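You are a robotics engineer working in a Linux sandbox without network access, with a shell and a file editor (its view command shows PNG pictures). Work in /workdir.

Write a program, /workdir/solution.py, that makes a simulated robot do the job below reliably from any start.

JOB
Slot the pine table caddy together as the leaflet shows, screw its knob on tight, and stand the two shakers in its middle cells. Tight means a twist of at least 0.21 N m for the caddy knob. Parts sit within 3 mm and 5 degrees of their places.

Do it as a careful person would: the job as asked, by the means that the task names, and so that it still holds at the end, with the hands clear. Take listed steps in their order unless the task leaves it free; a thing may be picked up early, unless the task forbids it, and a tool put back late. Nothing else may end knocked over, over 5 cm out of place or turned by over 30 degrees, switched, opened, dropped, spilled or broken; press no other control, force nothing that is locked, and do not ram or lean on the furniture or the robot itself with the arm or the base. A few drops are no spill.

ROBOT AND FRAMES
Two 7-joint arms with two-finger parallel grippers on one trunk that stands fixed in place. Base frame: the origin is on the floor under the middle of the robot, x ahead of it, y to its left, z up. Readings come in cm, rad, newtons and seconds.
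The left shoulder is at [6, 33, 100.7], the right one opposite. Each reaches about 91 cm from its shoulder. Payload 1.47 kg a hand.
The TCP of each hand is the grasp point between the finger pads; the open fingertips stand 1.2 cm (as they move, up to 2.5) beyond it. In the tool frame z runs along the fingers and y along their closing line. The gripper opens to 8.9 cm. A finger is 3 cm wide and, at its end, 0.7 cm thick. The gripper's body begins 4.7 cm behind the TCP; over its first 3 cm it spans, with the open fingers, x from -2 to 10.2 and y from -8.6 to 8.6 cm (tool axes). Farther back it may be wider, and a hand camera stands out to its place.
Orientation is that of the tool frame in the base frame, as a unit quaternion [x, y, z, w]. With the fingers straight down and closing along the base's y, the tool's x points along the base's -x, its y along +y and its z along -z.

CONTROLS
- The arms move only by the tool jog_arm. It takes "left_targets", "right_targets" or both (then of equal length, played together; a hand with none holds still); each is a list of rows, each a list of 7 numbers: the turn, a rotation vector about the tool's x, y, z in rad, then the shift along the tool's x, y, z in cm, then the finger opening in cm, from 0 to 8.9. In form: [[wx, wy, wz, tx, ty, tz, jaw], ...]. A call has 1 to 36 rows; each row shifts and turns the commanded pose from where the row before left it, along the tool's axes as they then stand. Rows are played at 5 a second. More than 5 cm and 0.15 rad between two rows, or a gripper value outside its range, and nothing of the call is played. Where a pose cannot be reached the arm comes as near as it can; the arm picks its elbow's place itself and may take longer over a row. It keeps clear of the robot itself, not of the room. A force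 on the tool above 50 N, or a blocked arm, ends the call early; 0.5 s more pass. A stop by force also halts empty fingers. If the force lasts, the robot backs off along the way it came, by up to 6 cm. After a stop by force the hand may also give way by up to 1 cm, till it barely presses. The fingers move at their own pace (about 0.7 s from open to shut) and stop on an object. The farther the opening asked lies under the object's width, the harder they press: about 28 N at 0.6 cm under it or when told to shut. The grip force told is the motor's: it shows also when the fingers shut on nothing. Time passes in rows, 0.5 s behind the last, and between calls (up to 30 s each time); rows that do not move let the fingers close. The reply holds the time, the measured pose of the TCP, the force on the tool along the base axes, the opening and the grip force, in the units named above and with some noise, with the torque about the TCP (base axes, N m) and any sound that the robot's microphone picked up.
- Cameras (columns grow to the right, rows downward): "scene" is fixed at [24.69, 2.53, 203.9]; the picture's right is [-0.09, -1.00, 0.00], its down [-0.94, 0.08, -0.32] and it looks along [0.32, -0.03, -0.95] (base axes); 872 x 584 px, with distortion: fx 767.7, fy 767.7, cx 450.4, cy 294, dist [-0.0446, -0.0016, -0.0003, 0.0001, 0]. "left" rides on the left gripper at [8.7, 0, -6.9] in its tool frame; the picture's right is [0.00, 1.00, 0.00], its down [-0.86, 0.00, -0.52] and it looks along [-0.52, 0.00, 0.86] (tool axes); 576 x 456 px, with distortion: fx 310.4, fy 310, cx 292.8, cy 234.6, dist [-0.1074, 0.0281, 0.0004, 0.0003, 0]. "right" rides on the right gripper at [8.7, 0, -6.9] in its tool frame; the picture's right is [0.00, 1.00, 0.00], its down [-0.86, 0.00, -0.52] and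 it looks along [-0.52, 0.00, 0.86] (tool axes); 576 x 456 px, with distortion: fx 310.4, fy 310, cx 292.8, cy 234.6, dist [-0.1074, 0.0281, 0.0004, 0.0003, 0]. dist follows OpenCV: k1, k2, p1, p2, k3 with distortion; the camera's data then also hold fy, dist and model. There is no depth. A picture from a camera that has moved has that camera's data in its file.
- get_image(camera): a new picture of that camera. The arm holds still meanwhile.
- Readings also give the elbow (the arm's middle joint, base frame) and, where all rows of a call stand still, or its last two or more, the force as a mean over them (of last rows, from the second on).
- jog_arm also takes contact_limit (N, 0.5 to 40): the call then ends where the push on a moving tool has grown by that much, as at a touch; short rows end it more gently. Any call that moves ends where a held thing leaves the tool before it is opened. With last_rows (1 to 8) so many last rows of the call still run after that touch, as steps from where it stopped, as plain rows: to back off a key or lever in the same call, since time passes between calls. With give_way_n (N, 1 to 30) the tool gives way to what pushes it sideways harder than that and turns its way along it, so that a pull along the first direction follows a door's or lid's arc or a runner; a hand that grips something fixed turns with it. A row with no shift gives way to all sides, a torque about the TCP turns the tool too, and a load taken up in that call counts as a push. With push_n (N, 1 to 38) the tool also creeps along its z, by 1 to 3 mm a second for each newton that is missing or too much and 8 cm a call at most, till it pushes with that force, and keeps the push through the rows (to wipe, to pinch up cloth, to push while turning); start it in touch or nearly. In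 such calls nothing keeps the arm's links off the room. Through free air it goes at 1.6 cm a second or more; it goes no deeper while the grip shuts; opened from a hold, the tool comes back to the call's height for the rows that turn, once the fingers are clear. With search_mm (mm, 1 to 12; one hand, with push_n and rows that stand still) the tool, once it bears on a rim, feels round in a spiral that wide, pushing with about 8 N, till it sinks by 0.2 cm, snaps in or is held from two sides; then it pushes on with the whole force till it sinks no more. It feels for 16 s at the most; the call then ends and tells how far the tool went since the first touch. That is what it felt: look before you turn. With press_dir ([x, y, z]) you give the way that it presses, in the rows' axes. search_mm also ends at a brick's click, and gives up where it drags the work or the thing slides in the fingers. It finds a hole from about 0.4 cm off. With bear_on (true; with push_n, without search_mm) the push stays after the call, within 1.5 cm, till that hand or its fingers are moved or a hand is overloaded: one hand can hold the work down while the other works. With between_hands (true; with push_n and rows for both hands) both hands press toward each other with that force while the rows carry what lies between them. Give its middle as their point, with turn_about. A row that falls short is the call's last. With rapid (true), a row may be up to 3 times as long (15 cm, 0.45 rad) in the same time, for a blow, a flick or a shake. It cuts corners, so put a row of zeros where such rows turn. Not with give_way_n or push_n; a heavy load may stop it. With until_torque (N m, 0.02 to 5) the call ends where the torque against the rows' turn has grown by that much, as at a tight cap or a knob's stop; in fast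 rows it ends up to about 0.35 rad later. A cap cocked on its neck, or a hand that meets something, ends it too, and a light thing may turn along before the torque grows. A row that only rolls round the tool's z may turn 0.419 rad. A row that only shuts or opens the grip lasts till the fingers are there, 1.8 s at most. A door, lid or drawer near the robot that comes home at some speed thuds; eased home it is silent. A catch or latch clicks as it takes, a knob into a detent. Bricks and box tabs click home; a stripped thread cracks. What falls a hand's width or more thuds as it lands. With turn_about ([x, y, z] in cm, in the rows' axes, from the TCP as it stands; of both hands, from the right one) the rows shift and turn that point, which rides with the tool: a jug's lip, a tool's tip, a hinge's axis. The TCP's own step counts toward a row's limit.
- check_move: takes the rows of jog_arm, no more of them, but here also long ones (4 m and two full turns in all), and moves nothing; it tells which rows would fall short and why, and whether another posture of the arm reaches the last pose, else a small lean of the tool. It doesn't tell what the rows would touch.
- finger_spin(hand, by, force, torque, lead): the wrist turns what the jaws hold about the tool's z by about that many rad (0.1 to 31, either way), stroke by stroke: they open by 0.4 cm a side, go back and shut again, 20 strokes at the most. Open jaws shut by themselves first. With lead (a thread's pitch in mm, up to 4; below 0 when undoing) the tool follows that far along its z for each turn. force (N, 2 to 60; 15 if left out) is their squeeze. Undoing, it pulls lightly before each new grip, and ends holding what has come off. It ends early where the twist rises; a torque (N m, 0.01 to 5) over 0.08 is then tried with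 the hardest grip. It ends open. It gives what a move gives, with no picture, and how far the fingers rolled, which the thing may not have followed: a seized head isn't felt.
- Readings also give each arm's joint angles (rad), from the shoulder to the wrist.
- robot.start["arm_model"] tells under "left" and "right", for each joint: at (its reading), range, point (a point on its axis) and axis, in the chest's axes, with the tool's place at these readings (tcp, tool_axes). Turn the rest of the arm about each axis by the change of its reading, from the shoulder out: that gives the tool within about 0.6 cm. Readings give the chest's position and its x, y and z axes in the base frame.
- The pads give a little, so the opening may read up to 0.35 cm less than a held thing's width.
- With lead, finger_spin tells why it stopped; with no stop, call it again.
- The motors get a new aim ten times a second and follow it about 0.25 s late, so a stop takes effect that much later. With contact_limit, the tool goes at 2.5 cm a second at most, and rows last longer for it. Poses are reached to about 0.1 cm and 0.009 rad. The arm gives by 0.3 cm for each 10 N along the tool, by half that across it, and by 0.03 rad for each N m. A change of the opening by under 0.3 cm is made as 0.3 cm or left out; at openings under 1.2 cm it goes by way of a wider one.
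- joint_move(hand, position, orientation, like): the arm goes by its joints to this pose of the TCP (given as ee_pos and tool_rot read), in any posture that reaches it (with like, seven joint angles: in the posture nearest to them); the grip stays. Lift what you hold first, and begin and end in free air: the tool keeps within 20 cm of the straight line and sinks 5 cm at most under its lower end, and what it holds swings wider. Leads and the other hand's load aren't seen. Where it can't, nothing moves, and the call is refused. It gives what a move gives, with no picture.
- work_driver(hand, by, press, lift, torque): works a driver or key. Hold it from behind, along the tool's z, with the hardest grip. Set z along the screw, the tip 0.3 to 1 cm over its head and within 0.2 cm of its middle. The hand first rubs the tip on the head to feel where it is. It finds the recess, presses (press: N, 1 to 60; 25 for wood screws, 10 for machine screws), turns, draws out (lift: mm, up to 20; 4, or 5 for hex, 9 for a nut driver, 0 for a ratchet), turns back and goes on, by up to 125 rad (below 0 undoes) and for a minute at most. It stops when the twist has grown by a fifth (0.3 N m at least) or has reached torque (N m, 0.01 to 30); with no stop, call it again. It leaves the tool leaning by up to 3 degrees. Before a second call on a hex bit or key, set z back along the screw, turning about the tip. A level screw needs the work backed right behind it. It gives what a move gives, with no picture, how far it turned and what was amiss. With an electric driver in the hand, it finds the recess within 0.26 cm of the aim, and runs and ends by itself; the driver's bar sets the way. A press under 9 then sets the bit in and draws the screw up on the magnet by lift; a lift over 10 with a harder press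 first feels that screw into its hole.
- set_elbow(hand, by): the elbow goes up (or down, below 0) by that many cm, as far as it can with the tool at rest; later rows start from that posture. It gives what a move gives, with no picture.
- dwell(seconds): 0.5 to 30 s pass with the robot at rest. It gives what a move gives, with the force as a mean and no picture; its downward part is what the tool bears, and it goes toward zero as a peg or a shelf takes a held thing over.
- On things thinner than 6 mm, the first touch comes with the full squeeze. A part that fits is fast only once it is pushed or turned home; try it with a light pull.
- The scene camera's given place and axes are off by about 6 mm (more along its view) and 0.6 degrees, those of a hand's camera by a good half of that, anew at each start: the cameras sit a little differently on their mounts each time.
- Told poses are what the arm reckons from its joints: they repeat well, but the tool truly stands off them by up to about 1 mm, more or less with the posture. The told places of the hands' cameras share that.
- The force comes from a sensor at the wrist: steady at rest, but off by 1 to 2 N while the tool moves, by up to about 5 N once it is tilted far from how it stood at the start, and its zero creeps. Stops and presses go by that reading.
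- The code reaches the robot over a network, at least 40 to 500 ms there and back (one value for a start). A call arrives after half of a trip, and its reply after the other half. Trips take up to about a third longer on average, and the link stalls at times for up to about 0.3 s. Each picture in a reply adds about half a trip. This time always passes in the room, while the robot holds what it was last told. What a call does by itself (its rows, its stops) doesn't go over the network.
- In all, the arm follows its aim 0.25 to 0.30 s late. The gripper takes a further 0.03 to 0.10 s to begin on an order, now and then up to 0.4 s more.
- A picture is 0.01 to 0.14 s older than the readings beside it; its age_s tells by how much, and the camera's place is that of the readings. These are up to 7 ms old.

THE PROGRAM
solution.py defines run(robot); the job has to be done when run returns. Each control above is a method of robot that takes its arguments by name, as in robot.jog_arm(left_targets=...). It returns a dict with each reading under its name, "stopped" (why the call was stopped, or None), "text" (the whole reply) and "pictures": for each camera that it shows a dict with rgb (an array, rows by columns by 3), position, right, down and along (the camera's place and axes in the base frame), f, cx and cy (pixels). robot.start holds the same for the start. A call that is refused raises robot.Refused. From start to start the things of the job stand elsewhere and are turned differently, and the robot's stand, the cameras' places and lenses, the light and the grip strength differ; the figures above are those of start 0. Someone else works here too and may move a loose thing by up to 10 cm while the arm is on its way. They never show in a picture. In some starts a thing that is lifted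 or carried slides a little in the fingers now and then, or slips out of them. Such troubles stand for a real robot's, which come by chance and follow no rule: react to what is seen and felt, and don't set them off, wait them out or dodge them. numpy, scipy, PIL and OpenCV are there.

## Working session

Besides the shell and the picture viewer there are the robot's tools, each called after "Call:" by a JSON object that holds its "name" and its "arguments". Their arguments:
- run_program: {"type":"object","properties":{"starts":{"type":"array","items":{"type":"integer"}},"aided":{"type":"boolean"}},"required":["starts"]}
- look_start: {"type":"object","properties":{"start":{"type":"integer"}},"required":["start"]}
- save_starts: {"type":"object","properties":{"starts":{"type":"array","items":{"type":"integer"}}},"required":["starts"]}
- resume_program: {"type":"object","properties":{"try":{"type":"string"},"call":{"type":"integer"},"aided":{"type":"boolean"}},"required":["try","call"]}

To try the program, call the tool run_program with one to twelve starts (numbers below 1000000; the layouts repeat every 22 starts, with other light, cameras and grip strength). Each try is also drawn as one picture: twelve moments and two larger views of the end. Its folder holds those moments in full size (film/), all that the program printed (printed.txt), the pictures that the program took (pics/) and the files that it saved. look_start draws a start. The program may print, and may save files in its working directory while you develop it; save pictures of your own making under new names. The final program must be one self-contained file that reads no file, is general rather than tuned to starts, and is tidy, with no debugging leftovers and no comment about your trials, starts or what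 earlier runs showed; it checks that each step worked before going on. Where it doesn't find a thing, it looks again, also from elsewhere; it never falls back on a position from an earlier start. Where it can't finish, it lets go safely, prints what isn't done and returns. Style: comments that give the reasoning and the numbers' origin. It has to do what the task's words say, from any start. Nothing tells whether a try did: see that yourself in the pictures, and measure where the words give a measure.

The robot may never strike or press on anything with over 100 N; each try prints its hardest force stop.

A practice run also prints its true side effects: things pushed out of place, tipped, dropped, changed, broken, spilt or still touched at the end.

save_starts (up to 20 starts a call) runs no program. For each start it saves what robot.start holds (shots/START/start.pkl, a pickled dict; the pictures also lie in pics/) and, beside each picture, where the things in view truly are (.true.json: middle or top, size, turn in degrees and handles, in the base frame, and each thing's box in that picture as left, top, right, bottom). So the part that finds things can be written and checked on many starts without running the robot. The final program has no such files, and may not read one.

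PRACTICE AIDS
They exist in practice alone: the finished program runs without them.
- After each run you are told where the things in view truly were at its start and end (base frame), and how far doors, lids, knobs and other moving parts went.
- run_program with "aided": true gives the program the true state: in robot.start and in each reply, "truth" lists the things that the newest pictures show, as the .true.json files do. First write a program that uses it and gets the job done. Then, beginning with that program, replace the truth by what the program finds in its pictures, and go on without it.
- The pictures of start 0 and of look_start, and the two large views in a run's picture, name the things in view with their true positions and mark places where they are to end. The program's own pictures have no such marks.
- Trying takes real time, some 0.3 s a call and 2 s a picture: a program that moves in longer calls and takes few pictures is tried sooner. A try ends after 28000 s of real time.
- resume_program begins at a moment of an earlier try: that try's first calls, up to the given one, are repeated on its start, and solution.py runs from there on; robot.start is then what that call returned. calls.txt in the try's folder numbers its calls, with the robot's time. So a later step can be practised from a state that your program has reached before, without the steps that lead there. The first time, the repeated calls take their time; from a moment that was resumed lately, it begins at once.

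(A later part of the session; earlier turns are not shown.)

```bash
            target = self.scene.mat.out((x, y, 0))
            arm = self.arms[int(y < 0)]
            if not arm.held:
                self.travel(arm, arm.leaned(camera_pose(target, 0, 0, height)), OPEN)
                views.append(arm.look())
        return views

    def locate(self, body, views=()):
        """Find a thing anew: in the given views, else from above, else from nearer by."""
        self.scene.forget(body)
        for spots in ([], [(-9, 19, 43), (-9, -22, 43)], [(-3, 9, 33), (-12, -9, 33)],
                      [(-8, 42, 38), (-8, -44, 38)], [(-13, 14, 33), (2, -22, 33)]):
            views = self.overview(spots) if spots else views
            if views and self.scene.find(body, [Plan(view) for view in views]):
                # Something small is confirmed from close by, and from another side.
                near = is_turned(body) and self.look_at(body.middle(), (25, 10, 40), 21)
                if not near or self.sees(body, [near]):
                    return
                self.scene.forget(body)
        raise Trouble(f"the {body.name} is nowhere to be seen")

    def take_stock(self, lost=None):
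        """Look over the whole table, and find what isn't where it was."""
        scene = self.scene
        if lost:
            scene.forget(lost)
        views = self.overview([(-9, 19, 43), (-9, -22, 43)])
        things = [scene.floor, scene.long_rack, scene.short_rack, *scene.shakers, scene.knob, *scene.boards]
        loose = [b for b in things if b.parent is None]
        for body in loose:
            if body in scene.known and not self.sees(body, views):
                scene.forget(body)
        for body in loose:
            if body not in scene.known:
                self.locate(body, views)

    def survey(self):
        """Find the cutting board and the kit, and calibrate both hand cameras on them."""
        scene = self.scene
        # From 43 cm up, two pictures cover all of the table that the arms can work on.
        for x, y in ((60, 6), (56, -6), (56, 18)):
            for arm in self.arms:
                arm.swing_to(camera_pose(vec(x, y + 22 * arm.sign, 75), 0, 0, 43))
            views = [arm.look() for arm in self.arms]
            plans = [Plan(view) for view in views]
            if scene.find_mat(views) and all(
                    scene.find(b, plans) for b in (scene.floor, scene.long_rack, scene.short_rack)):
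                break
        else:
            raise Trouble("the cutting board with the kit on it is nowhere to be seen")
        # Tilting and rolling a hand tells its camera's error from that of the things' places.
        for arm in self.arms:
            self.withdraw(arm.other)
            toward = arm.azimuth(scene.floor.t)
            place = scene.floor.t + spin(toward) @ vec(-14, 0, 21.5)
            for tilt, roll in ((50, 0), (25, 80), (15, 0), (25, -80)):
                R = tool_axes(toward, tilt * DEG) @ spin(roll * DEG)
                self.travel(arm, arm.leaned(Frame(place + 3 * EZ * bool(roll), R)), OPEN)
                views.append(arm.look())
        if scene.calibrate(views) < 1.5 * SHOWN:
            raise Trouble("the pictures don't agree with each other")
        for body in (*scene.shakers, scene.knob):
            scene.forget(body)
        for body in (*scene.shakers, scene.knob):
            self.locate(body, views[:2])
E
cat > src/70_handling.py <<'E'


# ---------------------------------------------------------------- taking and placing

SLIDE = vec(0.4, 0.03, 0.4, 0.5 * DEG, 5 * DEG, 0.5 * DEG)  # of a thing between the pads
ROLL = vec(0, 0, 0, 2 * DEG, 0, 2 * DEG)                    # a round thing may also roll there
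OTHER_ARM = vec(0.15, 0.15, 0.15, 0.003, 0.003, 0.003)      # how far the two arms disagree

# A way to hold a thing: tool pose, the point between the pads, its width there, the opening.
Grip = collections.namedtuple("Grip", "pose point width opening cost")
# A pose for a thing, with the height over it from which it has to go straight down.
Goal = collections.namedtuple("Goal", "pose entry cost")


def upright_grips(body):
    """From above: a shaker by its cap, the knob by its bulb, the floor by its post."""
    # The pads reach 2.4 cm beyond the TCP. Only the tips take a cap, so that the palm stays
    # above the knob when the shaker stands in its cell.
    tcp, height, width, tilts = {
        "knob": (6.1, 5.8, 3.1, (0, 10, 20, 30)),
        "caddy floor": (7.4, 6.5, 0.6, (10, 20, 30, 40)),
    }.get(body.name, (SHAKER_HEIGHT + 0.3, 8.5, 3.5, (0, 8, 16, 24, 32)))
    point = body.world().out(EZ * height)
    for yaw, tilt, room in itertools.product(range(0, 360, 15), tilts, (2.4, 1.2)):
        R = tool_axes(yaw * DEG, tilt * DEG)
        yield Grip(Frame(point - (tcp - height) * R[:, 2], R), point, width, width + room, 0.6 / room)


def lying_grips(body):
    """Across a lying knob or shaker, near its top; the tips reach just past its axis."""
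    height, width = (5.8, 3.1) if body.shapes is KNOB else (6.0, 3.8)
    pose = body.world()
    point, toward = pose.out(EZ * height), heading(pose.R[:, 2])
    for side, skew, tilt, back, shift, room in itertools.product(
            (0, 180), (0, -12, 12), (-30, -20, -10, 0, 15, 30), (1.3, 1.8), (0, -0.7, 0.7), (2.2, 1.2)):
        R = tool_axes(toward + (side + skew) * DEG, tilt * DEG)
        cost = 0.6 / room + 0.04 * abs(skew) + 0.7 * abs(shift) + 1.5 * (back - 1.3)
        yield Grip(Frame(point - R @ vec(shift, 0, back), R), point, width, width + room, cost)


def board_grips(body):
    """By the faces, over the middle of the upper edge, with the camera looking along it."""
    pose, (_, half, height) = body.world(), body.high
    for side, tilt, x in itertools.product((0, 180), (10, 20, 30, 40), (0, -1, -2.5)):
        along = pose.R @ spin(side * DEG)
        tool = Frame(pose.t + along @ vec(x, 0, height - 0.6), along @ tool_axes(0, tilt * DEG))
        yield Grip(tool, tool.out(1.2 * EZ), 2 * half, 2 * half + 2.4, 0.01 * abs(tilt - 25) - 0.2 * x)


def grips(body):
    if is_turned(body):
        return upright_grips(body) if stands(body) else lying_grips(body)
    return upright_grips(body) if body.shapes is FLOOR else board_grips(body)


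def turns(pose, count):
    """The pose turned about the vertical through its origin, in equal steps."""
    return [Frame(pose.t, spin(2 * np.pi * k / count) @ pose.R, pose.parent) for k in range(count)]


class Handling(Crew):

    def crowding(self, arm, pose, gaps, ignore):
        """How tight it is round a hand that comes down to this pose; infinite if too tight."""
        balls = [arm.balls(pose.moved(EZ * rise), gap) for rise in (0, 2, 4) for gap in gaps]
        room = self.scene.clearance(np.vstack(balls), ignore)
        return np.inf if room < 0.08 else 0.5 / (min(room, 2) + 0.2)

    def best_goal(self, arm, body, in_hand, width, goals, limit=np.inf):
        """The goal that suits an arm holding the body in this way, as (cost, goal)."""
        back, best = in_hand.inverse(), (limit, None)
        poses = [goal.pose.world() @ back for goal in goals]
        costs = [goal.cost + arm.strain(pose, goal.entry + 1) for goal, pose in zip(goals, poses)]
        for i in np.argsort(costs)[:30]:
            if costs[i] + 0.2 >= best[0]:
                break
            cost = costs[i] + self.crowding(arm, poses[i], (width, width + 1.2), [body])
            if cost < best[0]:
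                best = cost, goals[i]
        return best

    def plan(self, body, goals, shun=()):
        """The arm and grip that suit both the thing's place and one of the goals, or None.
        Grips near the tool poses in `shun` have failed and are taken only for want of others."""
        options = []
        for grip in grips(body):
            failed = sum(np.all(np.less(grip.pose.apart(p), (2, 8 * DEG))) for p in shun)
            options += [(grip.cost + 2 * failed + arm.strain(grip.pose, 3), arm, grip) for arm in self.arms]
        limit, best = 30.0, None
        for cost, arm, grip in sorted(options, key=lambda option: option[0]):
            if cost + 0.4 >= limit:
                break
            cost += self.crowding(arm, grip.pose, (grip.width, grip.opening), [body])
            if cost + 0.2 < limit:
                in_hand = grip.pose.inverse() @ body.world()
                rest, goal = self.best_goal(arm, body, in_hand, grip.width, goals, limit - cost - 0.1)
                if goal and arm.posture(grip.pose) is not None:
                    limit, best = cost + rest, (arm, grip)
        return best

    def take(self, body, goals):
        """Pick a thing up in a way that suits the goals. Returns the arm, or None if none does."""
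        shun = []
        for _ in range(7):
            for arm in self.arms:
                if arm.held is body:
                    return arm
            choice = self.plan(body, goals(), shun)
            if not choice:
                return None
            arm, grip = choice
            # Look once more with the fingers just above it: someone may have moved it meanwhile.
            before = body.world()
            top = (before.carry(body.balls) @ vec(0, 0, 1, 1)).max()
            tips = (grip.pose.carry(hand_balls(1.0)) @ vec(0, 0, 1, -1)).min()
            hover = grip.pose.moved(EZ * (top + SAFE + 0.3 - tips))
            self.travel(arm, arm.leaned(hover), OPEN)
            if not self.sees(body, [arm.look()]):
                self.take_stock(body if body.parent is None else None)
                continue
            moved = body.world() @ before.inverse()
            grip = grip._replace(pose=moved @ grip.pose, point=moved.out(grip.point))
            if np.all(np.less(body.world().apart(before), (0.8, 8 * DEG))) and not self.close_on(arm, body, grip):
                shun.append(grip.pose)
        raise Trouble(f"the {body.name} couldn't be taken")

    def close_on(self, arm, body, grip):
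        """Come down round a thing, shut the fingers and lift it; says whether that worked."""
        hover = grip.pose.moved(EZ * (arm.tool.t[2] - grip.pose.t[2]))
        arm.jaw = grip.opening
        arm.go(arm.path(arm.tool.world(), arm.leaned(hover)))
        arm.move(arm.path(hover, grip.pose), pace=0.5, contact_limit=6)
        if arm.at(grip.pose, 0.3, 2 * DEG):
            arm.set_jaw(0)
            if -0.4 < arm.gap - grip.width < 0.3 and arm.gap > 0.3:
                self.origin = body.world()
                arm.hold(body, grip.point)
                arm.go(arm.tool.moved(2.5 * EZ), pace=1.5)
                return True
            arm.jaw = grip.opening
        arm.move(arm.path(arm.tool.world(), hover))
        return False

    def choose(self, arm, goals):
        """The best of the goals for the thing as it now sits in the fingers."""
        _, goal = self.best_goal(arm, arm.held, arm.in_hand(), arm.gap, goals)
        if not goal:
            raise Trouble(f"the {arm.held.name} can't be brought to its place as it is held")
        return goal

    def sight_held(self, arm, views):
        """Find how the held thing sits in the fingers: it can slide and swing between the pads."""
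        scene, body, pinch = self.scene, arm.held, arm.pinch
        others, before, results = scene.besides([body]), Frame(pinch.t, pinch.R), []
        for slant in (0, -12, 12, -24, 24):
            pinch.t, pinch.R = before.t.copy(), before.R @ rot(EY * slant * DEG)
            sweep(views, [body], others, pinch, {0: (1, 0.125), 2: (1, 0.125), 4: (6 * DEG, DEG)}, 24)
            scene.adjust(views, [body], {pinch: SLIDE + ROLL * is_turned(body)})
            results.append((scene.scores[body][0], pinch.t, pinch.R))
            if results[-1][0] > 0.55:
                break
        score, pinch.t, pinch.R = max(results, key=lambda result: result[0])
        if score < 0.8 * SHOWN:
            pinch.t, pinch.R = before.t, before.R
        return score

    def release(self, arm):
        """Open the fingers as far as there is room, and rise clear of the thing."""
        body = arm.let_go()
        for room in (2.4, 1.8, 1.2):
            arm.jaw = round(arm.gap + room, 1)
            if self.scene.clearance(arm.balls(gap=arm.jaw), [body]) > 0.4:
                break
        top = (body.world().carry(body.balls) @ vec(0, 0, 1, 1)).max()
        tips = (arm.balls(gap=1.0) @ vec(0, 0, 1, -1)).min()
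        start = arm.tool.world()
        arm.move(arm.path(start, start.moved(EZ * (top + SAFE + 0.5 - tips))), pace=1.5)
        arm.set_jaw(OPEN)

    def set_down(self, body, goals):
        """Carry a thing to one of some places on the table; says whether any could be reached."""
        arm = self.take(body, goals)
        if not arm:
            return False
        goal = self.choose(arm, goals())

        def over(rise):
            return goal.pose.moved(EZ * rise) @ arm.in_hand().inverse()

        self.travel(arm, arm.leaned(over(2)))
        self.sight_held(arm, [arm.look()])
        arm.go(arm.leaned(over(1)))
        # The table is felt for, as the thing may have slid in the fingers unseen.
        if arm.feel(over(-1), 4, enough=1.3) > 1.7:
            raise Trouble(f"the {body.name} met something above the table")
        self.release(arm)
        if stands(body):
            body.put(Frame(np.r_[body.t[:2], goal.pose.t[2]], swing(body.R[:, 2], EZ) @ body.R))
        if not self.sees(body, [arm.look()]):
            self.take_stock(body)
        return True

    # -- fitting parts into the caddy

    def post_watcher(self, arm, goal):
        """Have the free hand watch from the side, where the working hand's camera is blind."""
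        watcher, body, seat = arm.other, arm.held, goal.pose.world()
        target = seat.t + EZ * (goal.entry + 1.5)
        lowest = seat @ arm.in_hand().inverse()
        avoid = arm.swept([arm.tool, lowest, lowest.moved(EZ * (goal.entry + 5))], OPEN)
        across = arm.tool.R[:, 2] if is_turned(body) else seat.R[:, 0]
        eye = (watcher.tool @ Frame(CAMERA, rot(-EY * CAMERA_TILT))).into(target)
        facing = unit((target - watcher.tool.out(CAMERA)) * [1, 1, 0])
        if (norm(eye) < 36 and abs(eye[1]) < 0.4 * eye[2] and -0.2 < eye[0] / eye[2] < 0.45
                and abs(facing @ across) < 0.85 and watcher.gap > 8
                and self.is_free(watcher, watcher.tool, avoid)):
            return
        _, pose = self.vantage(watcher, target, (45, 35, 55), 25, across, avoid)
        if pose is None:
            raise Trouble(f"there is no place to watch the {body.name} from")
        self.travel(watcher, pose, OPEN)

    def sight_caddy(self, arm):
        """Locate the caddy with both cameras, in this arm's reckoning; returns the views."""
        scene = self.scene
        views = own, side = arm.look(), arm.other.look()
        caddy = scene.family(scene.floor)
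        if not self.sees(scene.floor, views, 0.6):
            raise Trouble("the caddy isn't where it was")
        scene.adjust(views, caddy, {scene.floor: UPRIGHT, side.slack: OTHER_ARM})
        return views

    def line_up(self, arm, pose):
        """Look and correct till the held thing hangs at a pose given in the floor's axes."""
        scene, body = self.scene, arm.held
        for _ in range(4):
            views = self.sight_caddy(arm)
            if self.sight_held(arm, views) < 0.8 * SHOWN:
                raise Trouble(f"the {body.name} doesn't show in the fingers")
            scene.adjust(views, [*scene.family(scene.floor), body], {
                scene.floor: UPRIGHT, views[1].slack: OTHER_ARM, arm.pinch: SLIDE + ROLL * is_turned(body)})
            now, wanted = body.world(), pose.world()
            ends = np.array([body.low, body.high]) * [1, 0, 1]
            miss = np.abs(now.out(ends) - wanted.out(ends)).max(0)
            if np.all(miss < (0.06, 0.06, 0.2)):    # the joints have 0.75 mm of play each way
                return
            arm.go(arm.leaned(wanted @ arm.in_hand().inverse()), pace=1.5)

    def fit_in(self, body, goals, aside=0.0):
        """Lower a part into its place in the caddy; says whether any place could be reached.

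        aside: how far outward it keeps till the last centimetre.
        """
        arm = self.take(body, lambda: goals)
        if not arm:
            return False
        goal = self.choose(arm, goals)
        seat = goal.pose
        out = unit(seat.t * [1, 1, 0]) * aside

        def over(rise, outward=1.0):
            return Frame(seat.t + EZ * rise + out * outward, seat.R, seat.parent)

        def tool(pose):
            return pose.world() @ arm.in_hand().inverse()

        self.travel(arm, arm.leaned(tool(over(goal.entry + 2.2, 4))))
        self.post_watcher(arm, goal)
        for _ in range(3):
            self.line_up(arm, over(goal.entry + 0.5))
            if not aside or arm.feel(tool(over(0.8)), 5, 0.5, 0.2) < 0.2:
                if aside:
                    arm.go(tool(over(0.7, 0)))
                arm.feel(tool(over(-0.3, 0)), 5, 0.4 if goal.entry > 2 else 0.2, 0.5)
            high = body.world().t[2] - seat.world().t[2]
            if 0.2 < high < goal.entry - 0.3 and not aside:     # it has gone in, but rubs
                arm.feel(tool(over(-0.3, 0)), 12, 0.2, 0.5)
                high = body.world().t[2] - seat.world().t[2]
            if high < 0.35:
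                self.release(arm)
                body.put(seat.world(), seat.parent)
                self.verify(arm, body, seat)
                return True
            start = arm.tool.world()
            arm.go(arm.path(start, start.moved(EZ * (goal.entry + 1 - high))), pace=1.5)
        raise Trouble(f"the {body.name} stops {high:.1f} cm above its place")

    def offset(self, body, seat, views):
        """Measure how far a part is from its seat: (largest shift of its ends, slant), or None."""
        scene, turned = self.scene, is_turned(body)
        body.home = None
        others = scene.besides([body])
        sweep(views, [body], others, body, {0: (0.5, 0.1), 1: (0.5, 0.1), 2: (1.2, 0.1)}, 24)
        free = vec(0.2, 0.2, 0.4, 3 * DEG, 3 * DEG, 0 if turned else DEG)
        scene.adjust(views, [body], {body: free})
        if scene.judge([body], views) < 0.8 * SHOWN:
            return None
        ends = [body.pivot + s * EX * body.high * (not turned) for s in (-1, 1)]
        shift = norm(body.out(ends) - seat.out(ends), axis=1).max()
        return shift, angle_between(body.R[:, 2], seat.R[:, 2])

    def verify(self, arm, body, seat):
        """Check in pictures that a part sits in its place, pressing it home if it stands proud."""
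        for _ in range(3):
            offset = self.offset(body, seat, self.sight_caddy(arm))
            if offset is None:
                body.put(body.world())
                self.take_stock(body)
                raise Trouble(f"the {body.name} isn't in its place")
            if offset[0] < 0.22 and offset[1] < 3.5 * DEG:   # 3 mm and 5 degrees are allowed
                body.home, body.play = Frame(seat.t, seat.R), JOINT_PLAY * (3 if is_turned(body) else 1)
                return
            if is_turned(body) or not self.press(arm, body):
                break
        raise Trouble(f"the {body.name} sits {offset[0]:.1f} cm off its place")

    def press(self, arm, board):
        """Press on a board's higher end with the shut fingers; says whether that could be done."""
        pose, (length, _, height) = board.world(), board.high
        end = np.sign(pose.R[2, 0]) * (5 if abs(pose.R[2, 0]) > 0.5 * DEG else 1.8)
        point, options = pose.out((end, 0, height)), []
        for side, tilt in itertools.product((90, 270), (0, 10, 20)):    # the tips lie across it
            R = tool_axes(heading(pose.R[:, 0]) + side * DEG, tilt * DEG)
            tool = Frame(point - fingertip(0) * R[:, 2], R)
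            options.append((arm.strain(tool, 3) + 0.03 * tilt + self.crowding(arm, tool, [0], [board]), tool))
        cost, tool = min(options, key=lambda option: option[0])
        if cost == np.inf:
            return False
        self.travel(arm, tool.moved(2.5 * EZ), 0)
        arm.feel(tool.moved(-2 * EZ), 12, 0.3, 2)
        arm.move(tool.moved(4 * EZ))
        arm.set_jaw(OPEN)
        return True
E
cat > src/80_job.py <<'E'


# ---------------------------------------------------------------- the job

ON_POST = 0.9       # how far the knob slides onto the post before the thread begins
PITCH = 0.1         # of that thread
TIGHT = 0.3         # N m: well over the 0.21 asked for, and under the 0.44 at which the pads slip
CELL_AT = 3.55      # a middle cell's centre, half way between middle rail and side rail
CADDY = [block(-12, 12, -8.5, 8.5, 0, 8.6)]


class Job(Handling):

    def __init__(self, robot):
        super().__init__(robot)
        self.site = None        # the room that the caddy will take up
        self.origin = None      # where the held thing was taken from

    # -- making room

    def choose_site(self):
        """Where on the cutting board the caddy is built: across the robot, between the racks,
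        and near enough for the far rail, the last cross board and the far cell."""
        scene, (left, right) = self.scene, self.arms
        loose = [scene.mat, scene.floor, scene.knob, *scene.shakers]
        options = []
        for x, y in itertools.product(np.arange(-7.4, 4), np.arange(-12, 12.1, 0.5)):
            site = Body("site", CADDY, scene.mat.out((x, y, 0)), scene.mat.R @ spin(np.pi / 2))
            if scene.clearance(site.carry(site.balls), loose) < 1.5:
                continue
            rail = Frame(site.out((0, -RAIL_AT, 8)), site.R @ tool_axes(np.pi, 30 * DEG))
            cross = Frame(site.out((10.2, 0, 13)), site.R @ tool_axes(-np.pi / 2, 35 * DEG))
            cell = Frame(site.out((0, -CELL_AT, 19.5)), tool_axes(0))
            spare = min(left.spare(rail), right.spare(cross), max(a.spare(cell) for a in self.arms))
            crowd = sum(self.in_the_way(b, site) for b in loose[2:])
            options.append((min(spare, 1.5) + 0.1 * spare - 0.5 * crowd, site))
        if not options:
            raise Trouble("there is no room to build the caddy")
        self.site = max(options, key=lambda option: option[0])[1]

    @staticmethod
    def in_the_way(body, site):
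        """Whether a loose thing is too near the caddy for the hands to work on either."""
        balls = body.world().carry(body.balls)
        return (site.distance(balls[:, :3]) - balls[:, 3]).min() < 2.8

    def spots(self, body, arms):
        """Free places on the cutting board or beside it, from where one of the arms can go on."""
        scene, options = self.scene, []
        ignore = [scene.mat, body]
        for x, y in itertools.product(np.arange(-13.5, 12, 1.5), np.arange(-49.5, 50, 1.5)):
            if 33.5 < abs(y) < 40:      # not on the cutting board's rim
                continue
            point = scene.mat.out((x, y, 0))
            point[2] = scene.support(point)
            # The knob is laid pointing away, so it can't roll toward the table's edge.
            pose = lying(body, 0).moved(point) if body is scene.knob else Frame(point)
            if body is scene.knob and x < -11.5:
                continue
            body_balls = pose.carry(body.balls)
            room = min(scene.clearance(body_balls, ignore),
                       (self.site.distance(body_balls[:, :3]) - body_balls[:, 3]).min() - 2)
            spare = max(arm.spare(Frame(point + 13 * EZ, tool_axes(0))) for arm in arms)
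            if room > 1.2:
                cost = 0.6 * (4 - min(room, 4)) + 0.8 * (1.5 - min(spare, 1.5))
                options.append((cost + 0.01 * norm(point - self.site.t), pose))
        goals = []
        for cost, pose in sorted(options, key=lambda option: option[0]):
            if all(norm(pose.t - goal.pose.t) > 2.9 for goal in goals) and len(goals) < 120:
                goals += [Goal(p, 1, cost) for p in ([pose] if body is scene.knob else turns(pose, 18))]
        return goals

    def put_aside(self, body, arms=None):
        if not self.set_down(body, lambda: self.spots(body, arms or self.arms)):
            raise Trouble(f"there is no way to put the {body.name} aside")

    def cell_arms(self):
        """The arm that reaches straight down into the far cell best, as a list."""
        cell = Frame(self.site.out((0, -CELL_AT, 19.5)), tool_axes(0))
        return [max(self.arms, key=lambda arm: arm.spare(cell))]

    def place_floor(self):
        scene = self.scene
        self.choose_site()
        for _ in range(6):
            crowd = [b for b in (*scene.shakers, scene.knob) if self.in_the_way(b, self.site)]
            shift, _ = scene.floor.apart(self.site)
            askew = abs(wrap(heading(scene.floor.R[:, 0]) - heading(self.site.R[:, 0]), np.pi))
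            if crowd:
                self.put_aside(crowd[0], None if crowd[0] is scene.knob else self.cell_arms())
            elif shift < 0.8 and askew < 4 * DEG:
                # The floor is the same turned by half; its axes are taken as those of the site.
                if scene.floor.R[:, 0] @ self.site.R[:, 0] < 0:
                    scene.floor.put(scene.floor @ Frame(R=spin(np.pi)))
                self.site.put(scene.floor.world(), scene.floor)
                return
            elif not self.set_down(scene.floor, lambda: [Goal(p, 1, 0) for p in turns(self.site, 2)]):
                raise Trouble("the caddy floor is out of reach")
        raise Trouble("the caddy floor doesn't stay in its place")

    # -- the leaflet's steps; seats are in the floor's axes (x to the left, y toward the robot)

    def place_board(self, board, place, yaw, entry):
        seat = Frame(place, spin(yaw), self.scene.floor)
        if not self.fit_in(board, [Goal(p, entry, 0) for p in turns(seat, 2)]):
            raise Trouble(f"the {board.name} is out of reach")

    def place_side_rail(self, k):
        """The far one first; its tabs go 1 cm into the floor."""
        place = (0, (-RAIL_AT, RAIL_AT)[k], FLOOR_THICK - TAB)
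        self.place_board(self.scene.side_rails[1 - k], place, 0, TAB)

    def place_cross_board(self, k):
        """It meets the side rails 4.6 cm above the floor."""
        place = (-CROSS_AT[k], 0, FLOOR_THICK)
        self.place_board(self.scene.cross_boards[k], place, np.pi / 2, 4.6)

    def place_middle_rail(self):
        self.place_board(self.scene.middle_rail, (0, 0, FLOOR_THICK), 0, POST_TOP - FLOOR_THICK)

    def bring(self, body, goals, arms, **options):
        """Fit a loose thing in; if no arm can do that in one go, by way of a place between."""
        for _ in range(3):
            if self.fit_in(body, goals, **options):
                return
            self.put_aside(body, arms)
        raise Trouble(f"the {body.name} is out of reach")

    def place_knob(self):
        seat = Frame(EZ * (POST_TOP - ON_POST), parent=self.scene.floor)
        self.bring(self.scene.knob, [Goal(p, ON_POST, 0) for p in turns(seat, 24)], self.arms)

    def place_shaker(self, k):
        """The far cell first, for the shaker that is nearer to the arm that can reach it."""
        scene, arms = self.scene, self.cell_arms() if k == 0 else self.arms
        free = [b for b in scene.shakers if not b.home]
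        body = min(free, key=lambda b: (b.parent is None, not stands(b), norm(b.middle() - arms[0].shoulder)))
        seat = Frame((0, (-CELL_AT, CELL_AT)[k], FLOOR_THICK), parent=scene.floor)
        if not stands(body) and body.parent is None:
            self.put_aside(body, arms)
        # In the cell's middle the glass would graze the knob's bulb on its way down.
        self.bring(body, [Goal(p, 7.2, 0) for p in turns(seat, 36)], arms, aside=0.45)

    # -- screwing the knob on

    def holds(self):
        """Grips that keep the caddy from turning: the ends of the outer cross boards that stick
        out toward the robot, or an end of the middle rail."""
        floor = self.scene.floor.world()
        for s, tilt in itertools.product((-1, 1), (55, 70)):
            for place, yaw, width, cost in (((10.2 * s, 10.0, 6.8), -90, 0.8, 0),
                                            ((9.6 * s, 0, 9.3), 90 + 90 * s, 1.4, 1.5)):
                pose = floor @ Frame(place, tool_axes(yaw * DEG, tilt * DEG))
                yield Grip(pose, pose.t, width, width + 2.0, cost)

    def plan_screwing(self):
        """The turning arm, the other arm's grip, and the first and last yaw of a stroke."""
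        scene, options = self.scene, []
        top = scene.knob.world().out(6.1 * EZ)
        arm = max(self.arms, key=lambda a: a.spare(Frame(top, tool_axes(0))))
        yaws = arm.azimuth(top) + np.arange(130, -131, -13) * DEG
        hands = [arm.balls(Frame(top, tool_axes(yaw)), 4.5) for yaw in yaws]
        for grip in self.holds():
            cost = (grip.cost + arm.other.strain(grip.pose, 4) + self.crowding(
                arm.other, grip.pose, (grip.width, grip.opening), scene.family(scene.floor)))
            holder = arm.other.balls(grip.pose, grip.width)
            free = [between(hand, holder) > APART for hand in hands]
            runs = [list(run) for ok, run in itertools.groupby(range(len(yaws)), free.__getitem__) if ok]
            run = max(runs, key=len, default=[])
            if len(run) > 8 and arm.other.posture(grip.pose) is not None:
                options.append((cost - 0.1 * len(run), grip, yaws[run[0]], yaws[run[-1]]))
        cost, *choice = min(options, key=lambda option: option[0], default=[np.inf])
        if cost == np.inf:
            raise Trouble("there is no way to hold the caddy while its knob is turned")
        return arm, *choice

    def hold_caddy(self, arm, grip):
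        floor = self.scene.floor
        own = floor.world().inverse() @ grip.pose
        self.travel(arm, grip.pose.moved(6 * EZ), OPEN)
        if not self.sees(floor, [arm.look()]):
            raise Trouble("the caddy isn't where it was")
        pose = floor.world() @ own
        arm.jaw = grip.opening
        arm.go(pose.moved(5 * EZ))
        if arm.feel(pose, 6, 0.5, 0.2) > 0.3:
            raise Trouble("the holding hand met the caddy too soon")
        arm.set_jaw(0)
        if abs(arm.gap - grip.width) > 0.3:
            raise Trouble("the holding hand didn't get hold of the caddy")

    def stroke(self, arm, start, angle, step, **options):
        """Grip the knob, turn it by an angle, let go and turn back; returns (turned, stopped)."""
        arm.set_jaw(0)
        if not 2.6 < arm.gap < 3.4:
            raise Trouble("the knob isn't between the fingers")
        count, before = int(np.ceil(abs(angle) / step)), arm.twist(arm.tool)
        row = vec(0, 0, 1, 0, 0, PITCH / (2 * np.pi)) * angle / count
        stopped = arm.play([row] * count, **options)
        turned = before - arm.twist(arm.tool)
        arm.set_jaw(4.5)
        back = arm.twist(arm.tool) - arm.twist(start)
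        count = int(np.ceil(abs(back) / 0.38)) or 1
        arm.play([vec(0, 0, back / count, 0, 0, 0)] * count + [np.zeros(6)])
        # The hand may have given way; put it over the post again, at the height it has come to.
        start = Frame(np.r_[start.t[:2], arm.tool.t[2]], start.R)
        if not arm.at(start, 0.08, DEG):
            arm.go(start)
        return turned, "torque" in stopped

    def tighten_knob(self):
        scene, knob = self.scene, self.scene.knob
        arm, grip, first, last = self.plan_screwing()
        self.withdraw(arm)
        self.hold_caddy(arm.other, grip)
        height = 6.1 + knob.t[2]
        self.travel(arm, arm.leaned(Frame(scene.floor.out(EZ * (height + 5)), tool_axes(first))), OPEN)
        if not self.sees(knob, [arm.look()]):
            raise Trouble("the knob isn't on its post")
        start = Frame(scene.floor.out(EZ * height), tool_axes(first))
        arm.jaw = 5.0
        arm.go(arm.path(arm.tool.world(), start.moved(3 * EZ)))
        if arm.feel(start, 6, 0.5, 0.2) > 0.3:
            raise Trouble("the turning hand met the knob too soon")
        # The thread is six turns long. A push sets it in; quick strokes end as the twist rises.
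        total, stopped = self.stroke(arm, start, first - last, 0.3, push_n=5)
        while not stopped and total < 10 * 2 * np.pi:
            turned, stopped = self.stroke(arm, start, first - last, 0.36, until_torque=0.2)
            total += max(turned, 0.5)
        # The reading at rest relaxes, so tight means: a fresh grip meets that twist again at once.
        tight = False
        for _ in range(6 if stopped else 0):
            turned, stopped = self.stroke(arm, start, 1.5, 0.1, until_torque=TIGHT)
            tight = stopped and turned < 0.4
            if tight:
                break
        self.let_go_of_all()
        seat = Frame(EZ * (FLOOR_THICK + scene.middle_rail.high[2]))
        knob.t = seat.t.copy()
        self.verify(arm, knob, seat)
        if not tight:
            raise Trouble("the knob doesn't get tight")

    # -- the whole

    def let_go_of_all(self):
        """Open the hands that carry nothing, and lift them clear."""
        for arm in sorted(self.arms, key=lambda a: -a.tool.t[2]):
            if not arm.held and arm.jaw != OPEN:
                arm.jaw = max(arm.jaw, round(min(arm.gap + 1.5, OPEN), 1))
                arm.move(arm.path(arm.tool.world(), arm.tool.moved(5.5 * EZ)), pace=2)
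                arm.set_jaw(OPEN)

    def steps(self):
        partial = functools.partial
        return [("find the parts", self.survey),
                ("lay the caddy floor ready", self.place_floor),
                *[(f"slot in side rail {k + 1}", partial(self.place_side_rail, k)) for k in range(2)],
                *[(f"slot in cross board {k + 1}", partial(self.place_cross_board, k)) for k in range(4)],
                ("slot in the middle rail", self.place_middle_rail),
                ("put the knob on the post", self.place_knob),
                ("screw the knob tight", self.tighten_knob),
                *[(f"stand shaker {k + 1} in its cell", partial(self.place_shaker, k)) for k in range(2)]]

    def attempt(self, name, step):
        """Do a step; after trouble, get clear, take stock and try again."""
        trouble = None
        for _ in range(5):
            try:
                if trouble and step != self.survey:
                    self.let_go_of_all()
                    self.take_stock(trouble.body if isinstance(trouble, Dropped) else None)
                step()
                return True
            except Trouble as new:
                trouble = new
                print(f"{name}: {trouble}")
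        return False

    def finish(self):
        """Put back what is still held, and take the hands away."""
        for arm in self.arms:
            with contextlib.suppress(Trouble):
                if arm.held:
                    pose = self.origin @ arm.in_hand().inverse()
                    self.travel(arm, arm.leaned(pose.moved(3.5 * EZ)))
                    arm.feel(pose.moved(-0.5 * EZ), 5, enough=0.8)
                    self.release(arm)
        with contextlib.suppress(Trouble):
            self.let_go_of_all()
            for arm in self.arms:
                self.withdraw(arm)


def run(robot):
    job = Job(robot)
    steps = job.steps()
    while steps and job.attempt(*steps[0]):
        steps.pop(0)
    job.finish()
    print("Not done: " + "; ".join(name for name, _ in steps) if steps else "The caddy is done.")
E
python - <<'E'
s=open('/workdir/src/10_geometry.py').read()
s=s.replace("import functools\n","import collections\nimport contextlib\nimport functools\n").replace("from scipy.spatial.transform","from scipy.spatial.distance import cdist\nfrom scipy.spatial.transform")
open('/workdir/src/10_geometry.py','w').write(s)
E
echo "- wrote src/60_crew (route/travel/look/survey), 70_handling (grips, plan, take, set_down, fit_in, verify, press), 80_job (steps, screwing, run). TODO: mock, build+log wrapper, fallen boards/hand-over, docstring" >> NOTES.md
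```

```text
(no output)
```

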